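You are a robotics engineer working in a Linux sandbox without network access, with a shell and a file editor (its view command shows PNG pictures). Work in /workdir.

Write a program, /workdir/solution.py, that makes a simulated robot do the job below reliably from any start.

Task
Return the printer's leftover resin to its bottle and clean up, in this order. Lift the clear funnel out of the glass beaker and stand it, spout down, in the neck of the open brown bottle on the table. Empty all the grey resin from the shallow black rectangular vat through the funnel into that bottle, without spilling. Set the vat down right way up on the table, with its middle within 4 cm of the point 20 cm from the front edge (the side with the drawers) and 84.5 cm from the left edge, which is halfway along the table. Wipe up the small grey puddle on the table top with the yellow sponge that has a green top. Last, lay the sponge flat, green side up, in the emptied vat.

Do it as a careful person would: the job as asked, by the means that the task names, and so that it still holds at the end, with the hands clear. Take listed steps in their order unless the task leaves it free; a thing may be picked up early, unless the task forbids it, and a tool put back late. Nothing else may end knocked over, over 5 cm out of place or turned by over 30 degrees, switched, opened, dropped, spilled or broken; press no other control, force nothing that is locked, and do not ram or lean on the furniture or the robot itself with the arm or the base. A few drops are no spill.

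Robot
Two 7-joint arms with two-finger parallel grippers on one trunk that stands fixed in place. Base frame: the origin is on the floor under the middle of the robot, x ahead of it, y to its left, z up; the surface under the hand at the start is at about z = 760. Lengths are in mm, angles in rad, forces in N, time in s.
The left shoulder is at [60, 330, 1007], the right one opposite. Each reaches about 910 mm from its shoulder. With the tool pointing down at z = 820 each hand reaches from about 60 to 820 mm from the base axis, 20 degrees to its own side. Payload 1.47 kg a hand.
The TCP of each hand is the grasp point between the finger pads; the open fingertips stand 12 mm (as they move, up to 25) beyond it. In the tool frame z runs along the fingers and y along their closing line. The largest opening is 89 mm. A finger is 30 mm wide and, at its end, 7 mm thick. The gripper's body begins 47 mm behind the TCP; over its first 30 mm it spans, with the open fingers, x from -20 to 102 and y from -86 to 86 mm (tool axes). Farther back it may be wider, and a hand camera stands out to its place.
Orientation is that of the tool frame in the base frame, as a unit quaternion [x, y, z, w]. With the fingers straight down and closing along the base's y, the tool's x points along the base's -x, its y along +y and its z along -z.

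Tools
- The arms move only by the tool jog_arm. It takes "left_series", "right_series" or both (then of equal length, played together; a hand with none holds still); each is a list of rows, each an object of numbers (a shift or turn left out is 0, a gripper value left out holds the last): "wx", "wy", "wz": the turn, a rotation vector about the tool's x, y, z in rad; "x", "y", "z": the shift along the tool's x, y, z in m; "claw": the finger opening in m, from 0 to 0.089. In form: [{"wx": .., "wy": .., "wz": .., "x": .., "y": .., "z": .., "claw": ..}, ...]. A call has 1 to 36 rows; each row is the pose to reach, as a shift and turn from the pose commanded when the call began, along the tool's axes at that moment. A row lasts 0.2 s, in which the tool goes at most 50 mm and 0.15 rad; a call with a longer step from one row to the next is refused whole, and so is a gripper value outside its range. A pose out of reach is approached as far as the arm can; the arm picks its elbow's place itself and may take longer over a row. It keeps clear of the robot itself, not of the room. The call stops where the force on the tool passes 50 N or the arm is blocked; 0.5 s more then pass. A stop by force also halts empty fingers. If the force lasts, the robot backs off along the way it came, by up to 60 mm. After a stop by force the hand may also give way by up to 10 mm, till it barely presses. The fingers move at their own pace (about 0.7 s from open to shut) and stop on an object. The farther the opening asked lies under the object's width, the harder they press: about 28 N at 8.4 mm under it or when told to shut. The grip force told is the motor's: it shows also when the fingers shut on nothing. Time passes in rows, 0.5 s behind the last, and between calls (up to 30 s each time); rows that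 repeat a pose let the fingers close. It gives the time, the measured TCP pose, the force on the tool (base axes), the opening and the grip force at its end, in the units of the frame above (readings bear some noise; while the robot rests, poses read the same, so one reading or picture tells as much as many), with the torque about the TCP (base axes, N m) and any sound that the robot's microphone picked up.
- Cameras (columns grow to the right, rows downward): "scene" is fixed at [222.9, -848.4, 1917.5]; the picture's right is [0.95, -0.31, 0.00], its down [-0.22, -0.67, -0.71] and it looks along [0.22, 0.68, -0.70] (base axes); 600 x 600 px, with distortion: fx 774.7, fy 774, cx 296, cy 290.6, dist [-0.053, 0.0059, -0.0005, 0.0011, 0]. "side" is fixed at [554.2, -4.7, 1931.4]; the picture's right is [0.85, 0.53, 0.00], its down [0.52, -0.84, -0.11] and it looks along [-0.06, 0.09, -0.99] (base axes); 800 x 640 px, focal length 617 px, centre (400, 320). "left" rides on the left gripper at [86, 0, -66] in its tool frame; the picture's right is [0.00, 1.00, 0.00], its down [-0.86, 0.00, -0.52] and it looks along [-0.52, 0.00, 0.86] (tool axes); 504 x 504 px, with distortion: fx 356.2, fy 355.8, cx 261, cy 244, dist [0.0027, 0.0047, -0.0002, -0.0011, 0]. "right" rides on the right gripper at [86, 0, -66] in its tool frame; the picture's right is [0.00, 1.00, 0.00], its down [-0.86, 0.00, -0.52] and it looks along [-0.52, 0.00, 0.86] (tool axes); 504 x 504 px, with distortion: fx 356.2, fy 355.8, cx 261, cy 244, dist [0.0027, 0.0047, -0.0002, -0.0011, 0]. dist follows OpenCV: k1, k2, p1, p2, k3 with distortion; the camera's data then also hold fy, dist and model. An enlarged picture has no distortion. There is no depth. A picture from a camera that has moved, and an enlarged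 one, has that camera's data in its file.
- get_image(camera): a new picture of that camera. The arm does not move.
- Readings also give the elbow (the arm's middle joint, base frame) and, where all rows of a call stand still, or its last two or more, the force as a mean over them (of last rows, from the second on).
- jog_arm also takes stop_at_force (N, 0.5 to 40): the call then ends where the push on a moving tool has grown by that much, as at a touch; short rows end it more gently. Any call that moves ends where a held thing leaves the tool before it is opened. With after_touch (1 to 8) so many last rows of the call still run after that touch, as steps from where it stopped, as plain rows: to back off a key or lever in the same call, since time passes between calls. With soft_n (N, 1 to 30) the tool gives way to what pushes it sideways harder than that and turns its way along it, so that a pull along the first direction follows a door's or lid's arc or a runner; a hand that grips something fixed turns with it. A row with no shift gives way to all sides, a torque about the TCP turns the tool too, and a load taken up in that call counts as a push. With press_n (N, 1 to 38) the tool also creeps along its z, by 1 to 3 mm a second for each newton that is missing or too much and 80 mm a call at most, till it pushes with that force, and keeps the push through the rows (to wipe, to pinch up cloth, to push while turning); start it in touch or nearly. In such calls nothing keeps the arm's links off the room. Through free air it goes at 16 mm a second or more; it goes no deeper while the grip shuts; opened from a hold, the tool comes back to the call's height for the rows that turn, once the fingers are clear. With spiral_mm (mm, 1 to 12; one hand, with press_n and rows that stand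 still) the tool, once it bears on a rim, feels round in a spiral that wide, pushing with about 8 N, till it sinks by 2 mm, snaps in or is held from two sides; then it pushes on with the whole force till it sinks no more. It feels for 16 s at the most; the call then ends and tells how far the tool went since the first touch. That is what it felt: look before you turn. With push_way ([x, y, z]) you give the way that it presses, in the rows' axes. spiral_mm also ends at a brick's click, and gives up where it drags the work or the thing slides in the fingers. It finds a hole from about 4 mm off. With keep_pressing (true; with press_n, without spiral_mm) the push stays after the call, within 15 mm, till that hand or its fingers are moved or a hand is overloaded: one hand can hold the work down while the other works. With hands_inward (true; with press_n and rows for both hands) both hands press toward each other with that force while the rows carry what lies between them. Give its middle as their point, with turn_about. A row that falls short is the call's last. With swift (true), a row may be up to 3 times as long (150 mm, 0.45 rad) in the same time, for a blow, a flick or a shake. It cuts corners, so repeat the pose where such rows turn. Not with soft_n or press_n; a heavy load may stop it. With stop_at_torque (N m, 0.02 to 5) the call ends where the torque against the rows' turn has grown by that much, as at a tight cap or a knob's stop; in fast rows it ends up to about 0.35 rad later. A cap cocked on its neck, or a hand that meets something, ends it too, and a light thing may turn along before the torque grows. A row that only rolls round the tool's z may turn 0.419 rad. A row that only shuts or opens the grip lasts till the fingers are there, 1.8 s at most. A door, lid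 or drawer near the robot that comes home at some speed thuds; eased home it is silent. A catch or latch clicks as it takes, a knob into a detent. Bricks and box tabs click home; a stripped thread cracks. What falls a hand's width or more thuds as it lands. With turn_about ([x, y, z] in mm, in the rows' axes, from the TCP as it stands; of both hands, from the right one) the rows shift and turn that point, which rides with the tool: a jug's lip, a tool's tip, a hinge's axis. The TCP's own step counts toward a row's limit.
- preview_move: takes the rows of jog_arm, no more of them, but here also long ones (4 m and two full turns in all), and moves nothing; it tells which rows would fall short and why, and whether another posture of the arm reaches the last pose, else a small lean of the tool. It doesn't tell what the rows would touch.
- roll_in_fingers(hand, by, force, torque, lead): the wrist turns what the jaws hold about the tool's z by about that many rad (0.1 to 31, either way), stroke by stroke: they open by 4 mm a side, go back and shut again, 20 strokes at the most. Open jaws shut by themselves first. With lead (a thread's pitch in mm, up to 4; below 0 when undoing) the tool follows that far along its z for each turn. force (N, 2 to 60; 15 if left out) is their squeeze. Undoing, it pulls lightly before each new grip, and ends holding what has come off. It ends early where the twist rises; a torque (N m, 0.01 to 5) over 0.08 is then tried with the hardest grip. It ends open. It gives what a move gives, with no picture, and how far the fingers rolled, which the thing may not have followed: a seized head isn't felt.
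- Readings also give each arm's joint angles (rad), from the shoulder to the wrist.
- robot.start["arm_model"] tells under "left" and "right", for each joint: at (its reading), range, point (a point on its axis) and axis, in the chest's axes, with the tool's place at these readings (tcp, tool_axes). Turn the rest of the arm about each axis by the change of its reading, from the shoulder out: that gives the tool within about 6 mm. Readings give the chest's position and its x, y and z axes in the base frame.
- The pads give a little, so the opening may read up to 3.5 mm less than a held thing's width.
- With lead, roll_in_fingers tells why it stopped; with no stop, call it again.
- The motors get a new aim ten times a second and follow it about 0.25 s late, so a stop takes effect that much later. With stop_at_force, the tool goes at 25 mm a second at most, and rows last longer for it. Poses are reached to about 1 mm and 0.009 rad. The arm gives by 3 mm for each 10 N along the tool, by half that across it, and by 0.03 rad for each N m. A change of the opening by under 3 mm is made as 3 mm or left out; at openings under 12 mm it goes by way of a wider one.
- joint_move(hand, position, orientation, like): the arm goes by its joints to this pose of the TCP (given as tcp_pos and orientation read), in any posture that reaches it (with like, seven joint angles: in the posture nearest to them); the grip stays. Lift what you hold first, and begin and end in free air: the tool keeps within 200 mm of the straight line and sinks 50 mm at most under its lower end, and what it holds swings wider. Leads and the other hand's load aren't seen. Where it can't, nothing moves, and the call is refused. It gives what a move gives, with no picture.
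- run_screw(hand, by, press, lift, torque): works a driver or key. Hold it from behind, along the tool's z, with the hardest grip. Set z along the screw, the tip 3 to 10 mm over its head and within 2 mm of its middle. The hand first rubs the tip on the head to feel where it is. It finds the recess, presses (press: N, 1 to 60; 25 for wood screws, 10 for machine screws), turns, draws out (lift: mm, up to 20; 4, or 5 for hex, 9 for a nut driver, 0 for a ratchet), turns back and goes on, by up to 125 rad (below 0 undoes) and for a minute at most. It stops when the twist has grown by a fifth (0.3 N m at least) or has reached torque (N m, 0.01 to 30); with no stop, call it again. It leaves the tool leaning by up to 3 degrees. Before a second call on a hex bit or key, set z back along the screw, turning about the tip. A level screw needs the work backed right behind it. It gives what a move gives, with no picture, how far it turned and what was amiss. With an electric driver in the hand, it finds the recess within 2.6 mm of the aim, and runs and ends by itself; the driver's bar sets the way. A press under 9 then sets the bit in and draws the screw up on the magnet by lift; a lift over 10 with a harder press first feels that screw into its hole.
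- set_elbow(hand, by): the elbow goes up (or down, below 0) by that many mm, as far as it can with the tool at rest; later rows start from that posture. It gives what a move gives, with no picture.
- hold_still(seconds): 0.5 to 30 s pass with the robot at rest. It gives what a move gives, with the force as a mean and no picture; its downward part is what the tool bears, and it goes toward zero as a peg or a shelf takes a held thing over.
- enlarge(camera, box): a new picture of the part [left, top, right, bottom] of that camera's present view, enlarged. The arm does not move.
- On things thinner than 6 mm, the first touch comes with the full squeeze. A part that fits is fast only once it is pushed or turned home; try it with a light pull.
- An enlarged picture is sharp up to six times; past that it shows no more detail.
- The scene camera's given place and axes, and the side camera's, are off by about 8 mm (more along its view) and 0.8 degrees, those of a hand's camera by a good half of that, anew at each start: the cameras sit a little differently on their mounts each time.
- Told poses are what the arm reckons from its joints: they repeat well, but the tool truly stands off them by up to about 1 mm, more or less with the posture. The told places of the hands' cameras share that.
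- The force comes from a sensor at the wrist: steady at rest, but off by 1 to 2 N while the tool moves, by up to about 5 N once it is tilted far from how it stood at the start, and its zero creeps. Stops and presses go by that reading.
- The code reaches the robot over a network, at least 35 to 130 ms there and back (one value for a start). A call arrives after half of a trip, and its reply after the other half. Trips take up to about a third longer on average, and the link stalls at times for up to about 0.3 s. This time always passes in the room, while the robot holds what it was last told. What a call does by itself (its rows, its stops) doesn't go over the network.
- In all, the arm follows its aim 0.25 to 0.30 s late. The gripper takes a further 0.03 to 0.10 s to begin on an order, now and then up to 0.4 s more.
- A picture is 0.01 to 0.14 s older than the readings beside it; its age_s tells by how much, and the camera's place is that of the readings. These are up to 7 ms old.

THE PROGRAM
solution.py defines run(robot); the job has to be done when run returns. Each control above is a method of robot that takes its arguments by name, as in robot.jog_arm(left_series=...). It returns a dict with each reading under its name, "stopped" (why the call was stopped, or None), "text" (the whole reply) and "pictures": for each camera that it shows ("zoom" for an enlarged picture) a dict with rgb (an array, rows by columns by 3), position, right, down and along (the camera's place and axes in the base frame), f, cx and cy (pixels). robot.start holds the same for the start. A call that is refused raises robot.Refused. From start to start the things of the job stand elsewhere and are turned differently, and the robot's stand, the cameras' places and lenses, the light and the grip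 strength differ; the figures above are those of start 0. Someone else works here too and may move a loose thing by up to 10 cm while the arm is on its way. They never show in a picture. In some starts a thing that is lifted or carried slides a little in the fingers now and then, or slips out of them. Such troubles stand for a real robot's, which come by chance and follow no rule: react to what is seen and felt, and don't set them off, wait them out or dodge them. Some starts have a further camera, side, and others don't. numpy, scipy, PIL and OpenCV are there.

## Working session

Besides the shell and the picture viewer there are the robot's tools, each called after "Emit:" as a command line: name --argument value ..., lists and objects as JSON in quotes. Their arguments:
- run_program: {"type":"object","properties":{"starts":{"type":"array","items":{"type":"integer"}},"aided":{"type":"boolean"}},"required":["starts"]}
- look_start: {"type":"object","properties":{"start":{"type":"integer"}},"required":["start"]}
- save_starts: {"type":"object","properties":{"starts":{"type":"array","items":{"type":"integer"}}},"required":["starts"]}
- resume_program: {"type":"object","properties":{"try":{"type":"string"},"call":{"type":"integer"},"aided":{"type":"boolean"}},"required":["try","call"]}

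Start 0 reads:
time: 0.0
left_tcp_pos: [290.2, 135.6, 1307.0]
left_orientation: [0.0, 1.0, -0.001, 0.001]
left_ft_force: [0.0, 0.0, 0.0]
left_ft_torque: [0.0, 0.0, 0.0]
left_width: 88.7
left_grasp_force: 0.1
left_joint angles: [0.846, -0.253, -0.099, 1.253, -0.03, 2.138, -2.409]
left_elbow: [49.1, 351.1, 1304.1]
right_tcp_pos: [307.9, -88.3, 1259.8]
right_orientation: [0.0, 1.0, 0.0, 0.0]
right_ft_force: [0.0, 0.0, 0.0]
right_ft_torque: [0.0, 0.0, 0.0]
right_width: 88.7
right_grasp_force: 0.0
right_joint angles: [0.684, -0.234, 0.066, 1.412, 0.016, 1.962, -2.386]
right_elbow: [44.9, -338.1, 1304.1]
chest position: [0.1, 0.0, 1007.0]
chest axes: [[1.0, -0.0002, 0.0], [0.0002, 1.0, 0.0], [0.0, 0.0, 1.0]]
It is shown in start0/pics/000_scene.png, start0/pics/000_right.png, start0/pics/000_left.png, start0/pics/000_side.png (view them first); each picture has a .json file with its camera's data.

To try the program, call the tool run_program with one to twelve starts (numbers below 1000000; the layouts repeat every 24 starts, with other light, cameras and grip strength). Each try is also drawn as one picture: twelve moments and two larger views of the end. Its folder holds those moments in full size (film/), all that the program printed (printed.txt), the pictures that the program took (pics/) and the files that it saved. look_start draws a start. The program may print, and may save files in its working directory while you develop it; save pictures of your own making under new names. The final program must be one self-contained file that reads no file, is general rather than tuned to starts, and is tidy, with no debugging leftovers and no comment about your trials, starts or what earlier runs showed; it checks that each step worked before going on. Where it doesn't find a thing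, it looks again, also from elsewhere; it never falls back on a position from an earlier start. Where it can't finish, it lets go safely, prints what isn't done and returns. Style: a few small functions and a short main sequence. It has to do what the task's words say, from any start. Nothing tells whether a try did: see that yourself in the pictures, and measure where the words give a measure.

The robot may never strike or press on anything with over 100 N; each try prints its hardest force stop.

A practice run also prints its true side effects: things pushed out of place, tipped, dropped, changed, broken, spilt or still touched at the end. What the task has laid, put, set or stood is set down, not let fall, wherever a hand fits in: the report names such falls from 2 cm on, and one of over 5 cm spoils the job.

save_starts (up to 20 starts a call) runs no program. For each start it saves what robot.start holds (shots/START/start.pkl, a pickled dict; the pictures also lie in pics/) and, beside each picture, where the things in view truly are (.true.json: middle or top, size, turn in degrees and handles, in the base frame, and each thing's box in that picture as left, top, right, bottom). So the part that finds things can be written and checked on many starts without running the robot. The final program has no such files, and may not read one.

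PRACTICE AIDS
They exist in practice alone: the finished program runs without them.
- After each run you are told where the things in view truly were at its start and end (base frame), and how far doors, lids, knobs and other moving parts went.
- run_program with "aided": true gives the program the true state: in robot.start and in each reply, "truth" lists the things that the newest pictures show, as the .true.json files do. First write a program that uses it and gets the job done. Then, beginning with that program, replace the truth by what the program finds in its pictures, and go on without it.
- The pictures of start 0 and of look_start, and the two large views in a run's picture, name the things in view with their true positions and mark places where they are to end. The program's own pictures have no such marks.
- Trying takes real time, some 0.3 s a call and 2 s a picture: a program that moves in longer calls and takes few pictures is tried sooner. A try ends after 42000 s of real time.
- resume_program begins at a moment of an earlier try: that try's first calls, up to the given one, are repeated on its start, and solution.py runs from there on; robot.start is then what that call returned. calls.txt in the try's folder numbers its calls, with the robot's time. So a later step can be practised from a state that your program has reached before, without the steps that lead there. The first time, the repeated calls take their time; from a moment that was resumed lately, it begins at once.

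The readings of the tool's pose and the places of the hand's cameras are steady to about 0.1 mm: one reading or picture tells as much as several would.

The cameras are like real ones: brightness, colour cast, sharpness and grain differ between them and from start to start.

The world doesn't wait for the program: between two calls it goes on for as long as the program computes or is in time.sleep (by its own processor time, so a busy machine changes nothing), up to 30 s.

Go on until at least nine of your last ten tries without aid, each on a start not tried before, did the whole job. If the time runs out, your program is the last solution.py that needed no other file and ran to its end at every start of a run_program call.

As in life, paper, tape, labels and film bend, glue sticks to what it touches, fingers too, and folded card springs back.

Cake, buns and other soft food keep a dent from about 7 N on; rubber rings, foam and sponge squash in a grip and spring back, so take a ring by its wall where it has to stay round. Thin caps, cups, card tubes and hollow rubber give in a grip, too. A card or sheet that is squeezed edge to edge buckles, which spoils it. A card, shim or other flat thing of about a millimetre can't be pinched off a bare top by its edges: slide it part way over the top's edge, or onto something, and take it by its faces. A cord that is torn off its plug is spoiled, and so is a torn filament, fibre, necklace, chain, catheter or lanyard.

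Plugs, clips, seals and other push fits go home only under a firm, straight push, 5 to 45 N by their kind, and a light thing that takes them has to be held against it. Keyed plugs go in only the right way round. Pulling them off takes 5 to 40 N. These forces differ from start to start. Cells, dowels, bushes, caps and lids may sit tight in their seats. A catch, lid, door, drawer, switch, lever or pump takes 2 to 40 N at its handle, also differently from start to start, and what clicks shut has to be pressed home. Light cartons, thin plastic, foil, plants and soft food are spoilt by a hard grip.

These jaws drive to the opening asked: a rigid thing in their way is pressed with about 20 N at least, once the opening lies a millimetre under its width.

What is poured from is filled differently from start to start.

```bash
cd /workdir; ls -laR . | head -50; nproc; free -g; python3 -c "import numpy, scipy, cv2, PIL; print(numpy.__version__, scipy.__version__, cv2.__version__, PIL.__version__)"; python3 --version; pip list 2>/dev/null
```

```text
.:
total 16
drwxr-xr-x  4 agent agent 4096 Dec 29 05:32 .
drwxr-xr-x 22 root  root  4096 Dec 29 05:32 ..
drwxr-xr-x  2 agent agent 4096 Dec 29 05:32 pics
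drwxr-xr-x  3 agent agent 4096 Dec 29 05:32 start0

./pics:
total 8
drwxr-xr-x 2 agent agent 4096 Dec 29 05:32 .
drwxr-xr-x 4 agent agent 4096 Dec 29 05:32 ..

./start0:
total 12
drwxr-xr-x 3 agent agent 4096 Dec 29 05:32 .
drwxr-xr-x 4 agent agent 4096 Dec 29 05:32 ..
drwxr-xr-x 2 agent agent 4096 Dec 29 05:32 pics

./start0/pics:
total 1816
drwxr-xr-x 2 agent agent   4096 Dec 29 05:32 .
drwxr-xr-x 3 agent agent   4096 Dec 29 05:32 ..
-rw-r--r-- 1 agent agent    274 Jan  1  1970 000_left.json
-rw-r--r-- 1 agent agent 311918 Jan  1  1970 000_left.png
-rw-r--r-- 1 agent agent    273 Jan  1  1970 000_right.json
-rw-r--r-- 1 agent agent 310313 Jan  1  1970 000_right.png
-rw-r--r-- 1 agent agent    273 Jan  1  1970 000_scene.json
-rw-r--r-- 1 agent agent 477746 Jan  1  1970 000_scene.png
-rw-r--r-- 1 agent agent    193 Jan  1  1970 000_side.json
-rw-r--r-- 1 agent agent 728902 Jan  1  1970 000_side.png
2
               total        used        free      shared  buff/cache   available
Mem:               3           0           3           0           0           3
Swap:              0           0           0
2.3.5 1.16.1 4.12.0 12.3.0
Python 3.13.15
```

View /workdir/start0/pics/000_scene.png

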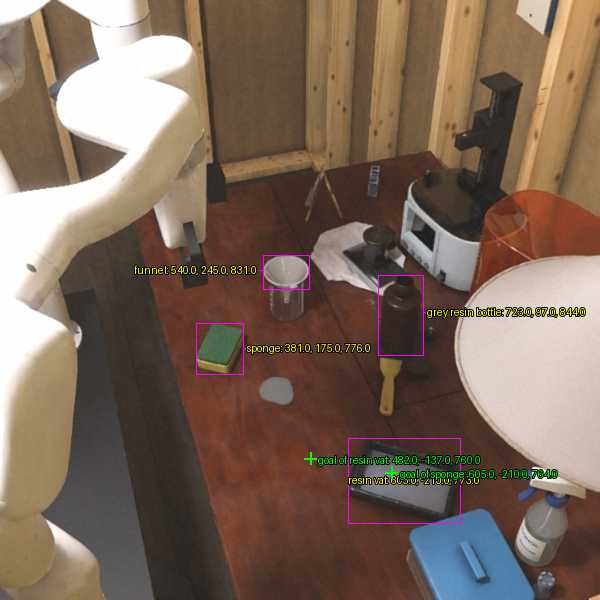

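View /workdir/start0/pics/000_side.png

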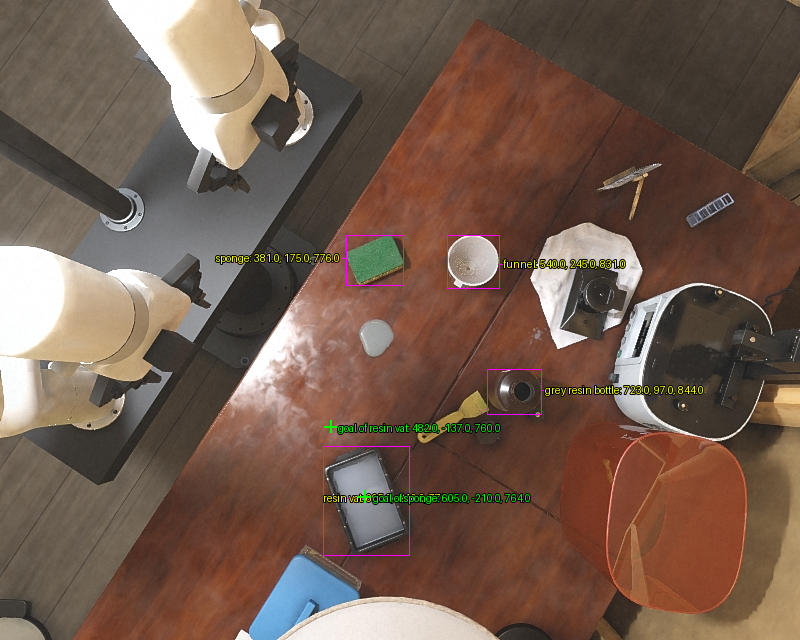

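View /workdir/start0/pics/000_left.png

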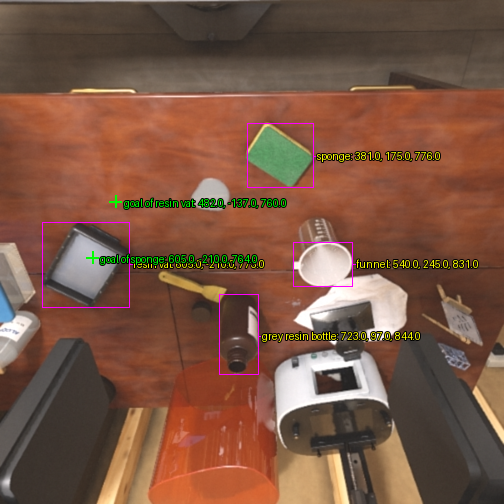

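View /workdir/start0/pics/000_right.png

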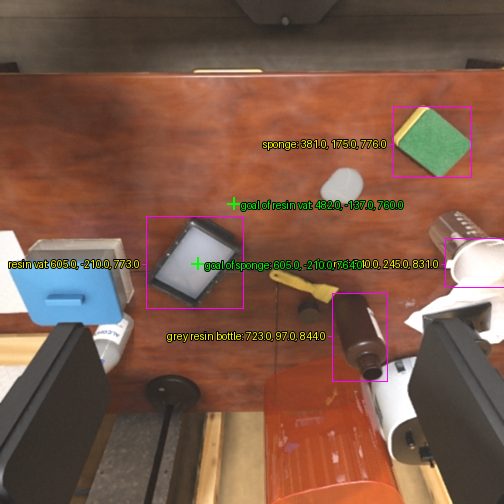

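Emit:
save_starts --starts '[0,1,2,3,4,5,6,7,8,9,10,11,12,13,14,15,16,17,18,19]'

```text
shots/0: start.pkl, pics/000_scene.true.json, pics/000_right.true.json, pics/000_left.true.json, pics/000_side.true.json
shots/1: start.pkl, pics/000_scene.true.json, pics/000_right.true.json, pics/000_left.true.json, pics/000_side.true.json
shots/2: start.pkl, pics/000_scene.true.json, pics/000_right.true.json, pics/000_left.true.json, pics/000_side.true.json
shots/3: start.pkl, pics/000_scene.true.json, pics/000_right.true.json, pics/000_left.true.json, pics/000_side.true.json
shots/4: start.pkl, pics/000_scene.true.json, pics/000_right.true.json, pics/000_left.true.json, pics/000_side.true.json
shots/5: start.pkl, pics/000_scene.true.json, pics/000_right.true.json, pics/000_left.true.json, pics/000_side.true.json
shots/6: start.pkl, pics/000_scene.true.json, pics/000_right.true.json, pics/000_left.true.json, pics/000_side.true.json
shots/7: start.pkl, pics/000_scene.true.json, pics/000_right.true.json, pics/000_left.true.json, pics/000_side.true.json
shots/8: start.pkl, pics/000_scene.true.json, pics/000_right.true.json, pics/000_left.true.json, pics/000_side.true.json
shots/9: start.pkl, pics/000_scene.true.json, pics/000_right.true.json, pics/000_left.true.json, pics/000_side.true.json
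shots/10: start.pkl, pics/000_scene.true.json, pics/000_right.true.json, pics/000_left.true.json, pics/000_side.true.json
shots/11: start.pkl, pics/000_scene.true.json, pics/000_right.true.json, pics/000_left.true.json, pics/000_side.true.json
shots/12: start.pkl, pics/000_scene.true.json, pics/000_right.true.json, pics/000_left.true.json, pics/000_side.true.json
shots/13: start.pkl, pics/000_scene.true.json, pics/000_right.true.json, pics/000_left.true.json, pics/000_side.true.json
shots/14: start.pkl, pics/000_scene.true.json, pics/000_right.true.json, pics/000_left.true.json, pics/000_side.true.json
shots/15: start.pkl, pics/000_scene.true.json, pics/000_right.true.json, pics/000_left.true.json, pics/000_side.true.json
shots/16: start.pkl, pics/000_scene.true.json, pics/000_right.true.json, pics/000_left.true.json, pics/000_side.true.json
shots/17: start.pkl, pics/000_scene.true.json, pics/000_right.true.json, pics/000_left.true.json, pics/000_side.true.json
shots/18: start.pkl, pics/000_scene.true.json, pics/000_right.true.json, pics/000_left.true.json, pics/000_side.true.json
shots/19: start.pkl, pics/000_scene.true.json, pics/000_right.true.json, pics/000_left.true.json, pics/000_side.true.json
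```

```bash
cd /workdir; cat start0/pics/*.json; ls -R shots | head -40; ls pics | head
```

```text
{"position": [203.4, 135.8, 1373.2], "right": [0.0016, 1.0, -0.0015], "down": [0.8556, -0.0006, 0.5178], "along": [0.5178, -0.0021, -0.8556], "f": 356.2, "cx": 261.0, "cy": 244.0, "fy": 355.8, "dist": [0.0027, 0.0047, -0.0002, -0.0011, 0], "model": "radial", "age_s": 0.104}{"position": [221.7, -87.9, 1326.6], "right": [0.0019, 1.0, -0.001], "down": [0.8558, -0.0011, 0.5173], "along": [0.5173, -0.0019, -0.8558], "f": 356.2, "cx": 261.0, "cy": 244.0, "fy": 355.8, "dist": [0.0027, 0.0047, -0.0002, -0.0011, 0], "model": "radial", "age_s": 0.096}{"position": [222.9, -848.4, 1917.5], "right": [0.9502, -0.3118, 0.0], "down": [-0.2189, -0.6671, -0.712], "along": [0.222, 0.6766, -0.7021], "f": 774.7, "cx": 296.0, "cy": 290.6, "fy": 774.0, "dist": [-0.053, 0.0059, -0.0005, 0.0011, 0], "model": "radial", "age_s": 0.102}{"position": [554.2, -4.7, 1931.4], "right": [0.8493, 0.5278, 0.0], "down": [0.5248, -0.8445, -0.107], "along": [-0.0565, 0.0909, -0.9943], "f": 617.4, "cx": 400.0, "cy": 320.0, "age_s": 0.089}shots:
0
1
10
11
12
13
14
15
16
17
18
19
2
3
4
5
6
7
8
9

shots/0:
pics
start.pkl

shots/0/pics:
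000_left.json
000_left.png
000_left.true.json
000_right.json
000_right.png
000_right.true.json
000_scene.json
000_scene.png
000_scene.true.json
000_side.json
000_side.png
000_side.true.json
```

Emit:
save_starts --starts '[20,21,22,23,24,25,26,27,28,29,30,31,32,33,34,35,36,37,38,39]'

```text
shots/20: start.pkl, pics/000_scene.true.json, pics/000_right.true.json, pics/000_left.true.json, pics/000_side.true.json
shots/21: start.pkl, pics/000_scene.true.json, pics/000_right.true.json, pics/000_left.true.json, pics/000_side.true.json
shots/22: start.pkl, pics/000_scene.true.json, pics/000_right.true.json, pics/000_left.true.json, pics/000_side.true.json
shots/23: start.pkl, pics/000_scene.true.json, pics/000_right.true.json, pics/000_left.true.json, pics/000_side.true.json
shots/24: start.pkl, pics/000_scene.true.json, pics/000_right.true.json, pics/000_left.true.json, pics/000_side.true.json
shots/25: start.pkl, pics/000_scene.true.json, pics/000_right.true.json, pics/000_left.true.json, pics/000_side.true.json
shots/26: start.pkl, pics/000_scene.true.json, pics/000_right.true.json, pics/000_left.true.json, pics/000_side.true.json
shots/27: start.pkl, pics/000_scene.true.json, pics/000_right.true.json, pics/000_left.true.json, pics/000_side.true.json
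shots/28: start.pkl, pics/000_scene.true.json, pics/000_right.true.json, pics/000_left.true.json, pics/000_side.true.json
shots/29: start.pkl, pics/000_scene.true.json, pics/000_right.true.json, pics/000_left.true.json, pics/000_side.true.json
shots/30: start.pkl, pics/000_scene.true.json, pics/000_right.true.json, pics/000_left.true.json, pics/000_side.true.json
shots/31: start.pkl, pics/000_scene.true.json, pics/000_right.true.json, pics/000_left.true.json, pics/000_side.true.json
shots/32: start.pkl, pics/000_scene.true.json, pics/000_right.true.json, pics/000_left.true.json, pics/000_side.true.json
shots/33: start.pkl, pics/000_scene.true.json, pics/000_right.true.json, pics/000_left.true.json, pics/000_side.true.json
shots/34: start.pkl, pics/000_scene.true.json, pics/000_right.true.json, pics/000_left.true.json, pics/000_side.true.json
shots/35: start.pkl, pics/000_scene.true.json, pics/000_right.true.json, pics/000_left.true.json, pics/000_side.true.json
shots/36: start.pkl, pics/000_scene.true.json, pics/000_right.true.json, pics/000_left.true.json, pics/000_side.true.json
shots/37: start.pkl, pics/000_scene.true.json, pics/000_right.true.json, pics/000_left.true.json, pics/000_side.true.json
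shots/38: start.pkl, pics/000_scene.true.json, pics/000_right.true.json, pics/000_left.true.json, pics/000_side.true.json
shots/39: start.pkl, pics/000_scene.true.json, pics/000_right.true.json, pics/000_left.true.json, pics/000_side.true.json
```

```bash
cd /workdir; for f in shots/0/pics/*.true.json; do echo $f; cat $f; echo; done; python3 -c "
import pickle
d=pickle.load(open('shots/0/start.pkl','rb'))
for k,v in d.items():
    if k=='pictures':
        for c,p in v.items(): print(c,{a:(b if a!='rgb' else b.shape) for a,b in p.items()})
    else: print(k,repr(v))
"
```

```text
shots/0/pics/000_left.true.json
{"time_s": 0.0, "things": [{"name": "funnel", "centre": [540.0, 245.0, 831.0], "size": [97.0, 88.0, 86.0], "yaw": -90.0, "tilt": 0, "foot_top_z": [788.0, 874.0], "box": [293, 242, 352, 286]}, {"name": "resin vat", "centre": [605.0, -210.0, 773.0], "size": [181.0, 110.0, 27.0], "yaw": 143.0, "tilt": 0, "foot_top_z": [760.0, 787.0], "box": [42, 222, 129, 307]}, {"name": "grey resin bottle", "centre": [723.0, 97.0, 844.0], "size": [75.0, 75.0, 168.0], "yaw": 178.0, "tilt": 0, "foot_top_z": [760.0, 928.0], "box": [219, 294, 258, 374]}, {"name": "table top", "top": [682.0, -137.0, 760.0], "size": [1667.0, 775.0], "yaw": -90.0}, {"name": "sponge", "centre": [381.0, 175.0, 776.0], "corners": [[431.0, 195.0, 763.0], [381.0, 229.0, 777.0], [331.0, 155.0, 789.0], [381.0, 121.0, 777.0]], "top_z": 792.0, "box": [247, 123, 313, 187]}, {"name": "vat", "top": [605.0, -210.0, 764.0], "size": [150.0, 94.0], "yaw": 143.0}]}
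shots/0/pics/000_right.true.json
{"time_s": 0.0, "things": [{"name": "funnel", "centre": [540.0, 245.0, 831.0], "size": [97.0, 88.0, 86.0], "yaw": -90.0, "tilt": 0, "foot_top_z": [788.0, 874.0], "box": [445, 238, 513, 287]}, {"name": "resin vat", "centre": [605.0, -210.0, 773.0], "size": [181.0, 110.0, 27.0], "yaw": 143.0, "tilt": 0, "foot_top_z": [760.0, 787.0], "box": [146, 216, 243, 308]}, {"name": "grey resin bottle", "centre": [723.0, 97.0, 844.0], "size": [75.0, 75.0, 168.0], "yaw": 178.0, "tilt": 0, "foot_top_z": [760.0, 928.0], "box": [332, 293, 387, 381]}, {"name": "table top", "top": [682.0, -137.0, 760.0], "size": [1667.0, 775.0], "yaw": -90.0}, {"name": "sponge", "centre": [381.0, 175.0, 776.0], "corners": [[431.0, 195.0, 763.0], [381.0, 229.0, 777.0], [331.0, 155.0, 789.0], [381.0, 121.0, 777.0]], "top_z": 792.0, "box": [393, 106, 471, 177]}, {"name": "vat", "top": [605.0, -210.0, 764.0], "size": [150.0, 94.0], "yaw": 143.0}]}
shots/0/pics/000_scene.true.json
{"time_s": 0.0, "things": [{"name": "funnel", "centre": [540.0, 245.0, 831.0], "size": [97.0, 88.0, 86.0], "yaw": -90.0, "tilt": 0, "foot_top_z": [788.0, 874.0], "box": [263, 255, 309, 289]}, {"name": "resin vat", "centre": [605.0, -210.0, 773.0], "size": [181.0, 110.0, 27.0], "yaw": 143.0, "tilt": 0, "foot_top_z": [760.0, 787.0], "box": [348, 438, 460, 523]}, {"name": "grey resin bottle", "centre": [723.0, 97.0, 844.0], "size": [75.0, 75.0, 168.0], "yaw": 178.0, "tilt": 0, "foot_top_z": [760.0, 928.0], "box": [378, 275, 423, 355]}, {"name": "table top", "top": [682.0, -137.0, 760.0], "size": [1667.0, 775.0], "yaw": -90.0}, {"name": "sponge", "centre": [381.0, 175.0, 776.0], "corners": [[431.0, 195.0, 763.0], [381.0, 229.0, 777.0], [331.0, 155.0, 789.0], [381.0, 121.0, 777.0]], "top_z": 792.0, "box": [196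, 323, 243, 374]}, {"name": "vat", "top": [605.0, -210.0, 764.0], "size": [150.0, 94.0], "yaw": 143.0}]}
shots/0/pics/000_side.true.json
{"time_s": 0.0, "things": [{"name": "funnel", "centre": [540.0, 245.0, 831.0], "size": [97.0, 88.0, 86.0], "yaw": -90.0, "tilt": 0, "foot_top_z": [788.0, 874.0], "box": [447, 235, 499, 288]}, {"name": "resin vat", "centre": [605.0, -210.0, 773.0], "size": [181.0, 110.0, 27.0], "yaw": 143.0, "tilt": 0, "foot_top_z": [760.0, 787.0], "box": [323, 446, 409, 555]}, {"name": "grey resin bottle", "centre": [723.0, 97.0, 844.0], "size": [75.0, 75.0, 168.0], "yaw": 178.0, "tilt": 0, "foot_top_z": [760.0, 928.0], "box": [487, 369, 541, 414]}, {"name": "table top", "top": [682.0, -137.0, 760.0], "size": [1667.0, 775.0], "yaw": -90.0}, {"name": "sponge", "centre": [381.0, 175.0, 776.0], "corners": [[431.0, 195.0, 763.0], [381.0, 229.0, 777.0], [331.0, 155.0, 789.0], [381.0, 121.0, 777.0]], "top_z": 792.0, "box": [346, 235, 403, 285]}, {"name": "vat", "top": [605.0, -210.0, 764.0], "size": [150.0, 94.0], "yaw": 143.0}]}
stopped None
text 'time: 0.0\nleft_tcp_pos: [290.2, 135.6, 1307.0]\nleft_orientation: [0.0, 1.0, -0.001, 0.001]\nleft_ft_force: [0.0, 0.0, 0.0]\nleft_ft_torque: [0.0, 0.0, 0.0]\nleft_width: 88.7\nleft_grasp_force: 0.1\nleft_joint angles: [0.846, -0.253, -0.099, 1.253, -0.03, 2.138, -2.409]\nleft_elbow: [49.1, 351.1, 1304.1]\nright_tcp_pos: [307.9, -88.3, 1259.8]\nright_orientation: [0.0, 1.0, 0.0, 0.0]\nright_ft_force: [0.0, 0.0, 0.0]\nright_ft_torque: [0.0, 0.0, 0.0]\nright_width: 88.7\nright_grasp_force: 0.0\nright_joint angles: [0.684, -0.234, 0.066, 1.412, 0.016, 1.962, -2.386]\nright_elbow: [44.9, -338.1, 1304.1]\nchest position: [0.1, 0.0, 1007.0]\nchest axes: [[1.0, -0.0002, 0.0], [0.0002, 1.0, 0.0], [0.0, 0.0, 1.0]]'
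time 0.0
left_tcp_pos [290.2, 135.6, 1307.0]
left_orientation [0.0, 1.0, -0.001, 0.001]
left_ft_force [0.0, 0.0, 0.0]
left_ft_torque [0.0, 0.0, 0.0]
left_width 88.7
left_grasp_force 0.1
left_joint angles [0.846, -0.253, -0.099, 1.253, -0.03, 2.138, -2.409]
left_elbow [49.1, 351.1, 1304.1]
right_tcp_pos [307.9, -88.3, 1259.8]
right_orientation [0.0, 1.0, 0.0, 0.0]
right_ft_force [0.0, 0.0, 0.0]
right_ft_torque [0.0, 0.0, 0.0]
right_width 88.7
right_grasp_force 0.0
right_joint angles [0.684, -0.234, 0.066, 1.412, 0.016, 1.962, -2.386]
right_elbow [44.9, -338.1, 1304.1]
chest position [0.1, 0.0, 1007.0]
chest axes [[1.0, -0.0002, 0.0], [0.0002, 1.0, 0.0], [0.0, 0.0, 1.0]]
scene {'position': array([ 222.9, -848.4, 1917.5]), 'right': array([ 0.9502, -0.3118,  0.    ]), 'down': array([-0.2189, -0.6671, -0.712 ]), 'along': array([ 0.222 ,  0.6766, -0.7021]), 'f': 774.7, 'cx': 296.0, 'cy': 290.6, 'fy': 774.0, 'dist': array([-0.053 ,  0.0059, -0.0005,  0.0011,  0.    ]), 'model': 'radial', 'age_s': 0.102, 'rgb': (600, 600, 3)}
right {'position': array([ 221.7,  -87.9, 1326.6]), 'right': array([ 0.0019,  1.    , -0.001 ]), 'down': array([ 0.8558, -0.0011,  0.5173]), 'along': array([ 0.5173, -0.0019, -0.8558]), 'f': 356.2, 'cx': 261.0, 'cy': 244.0, 'fy': 355.8, 'dist': array([ 0.0027,  0.0047, -0.0002, -0.0011,  0.    ]), 'model': 'radial', 'age_s': 0.096, 'rgb': (504, 504, 3)}
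left {'position': array([ 203.4,  135.8, 1373.2]), 'right': array([ 0.0016,  1.    , -0.0015]), 'down': array([ 8.556e-01, -6.000e-04,  5.178e-01]), 'along': array([ 0.5178, -0.0021, -0.8556]), 'f': 356.2, 'cx': 261.0, 'cy': 244.0, 'fy': 355.8, 'dist': array([ 0.0027,  0.0047, -0.0002, -0.0011,  0.    ]), 'model': 'radial', 'age_s': 0.104, 'rgb': (504, 504, 3)}
side {'position': array([ 554.2,   -4.7, 1931.4]), 'right': array([0.8493, 0.5278, 0.    ]), 'down': array([ 0.5248, -0.8445, -0.107 ]), 'along': array([-0.0565,  0.0909, -0.9943]), 'f': 617.4, 'cx': 400.0, 'cy': 320.0, 'age_s': 0.089, 'rgb': (640, 800, 3)}
arm_model {'left': {'at': [0.84701, -0.25307, -0.10036, 1.25315, -0.02967, 2.13873, -2.40821], 'range': [[-3.05433, 3.05433], [-2.02458, 2.05949], [-3.05433, 3.05433], [-0.05236, 3.15905], [-3.05433, 3.05433], [-1.65806, 3.10669], [-3.05433, 3.05433]], 'point': [[60.0, 330.0, 0.0], [60.0, 330.0, 0.0], [11.4, 385.0, 283.7], [48.9, 350.5, 296.7], [233.6, 187.0, 546.6], [233.6, 187.0, 546.6], [290.2, 136.0, 449.7]], 'axis': [[0.0, 0.0, -1.0], [0.7493, 0.6622, 0.0], [0.1658, -0.1876, -0.9682], [0.6813, 0.7315, -0.0251], [-0.6255, 0.5641, -0.539], [0.6698, 0.7426, -0.0001], [-0.0009, 0.001, 1.0]], 'slides': [False, False, False, False, False, False, False], 'tcp': [290.3, 135.9, 299.9], 'tool_axes': [[-1.0, 0.0005, -0.0009], [0.0005, 1.0, -0.001], [0.0009, -0.001, -1.0]]}, 'right': {'at': [0.68434, -0.23405, 0.06685, 1.41249, 0.01606, 1.96262, -2.38552], 'range': [[-3.05433, 3.05433], [-2.02458, 2.05949], [-3.05433, 3.05433], [-0.05236, 3.15905], [-3.05433, 3.05433], [-1.65806, 3.10669], [-3.05433, 3.05433]], 'point': [[60.0, -330.0, 0.0], [60.0, -330.0, 0.0], [7.3, -373.0, 285.0], [44.6, -338.0, 297.2], [252.5, -140.3, 499.6], [252.5, -140.3, 499.6], [307.9, -88.2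, 402.6]], 'axis': [[0.0, 0.0, 1.0], [-0.6321, 0.7749, 0.0], [-0.1797, -0.1466, 0.9727], [-0.6811, 0.732, -0.0155], [0.6726, 0.6339, 0.3819], [-0.6857, 0.7279, -0.0006], [0.0005, -0.0004, -1.0]], 'slides': [False, False, False, False, False, False, False], 'tcp': [308.0, -88.3, 252.8], 'tool_axes': [[-1.0, 0.0006, -0.0005], [0.0006, 1.0, -0.0004], [0.0005, -0.0004, -1.0]]}}
```

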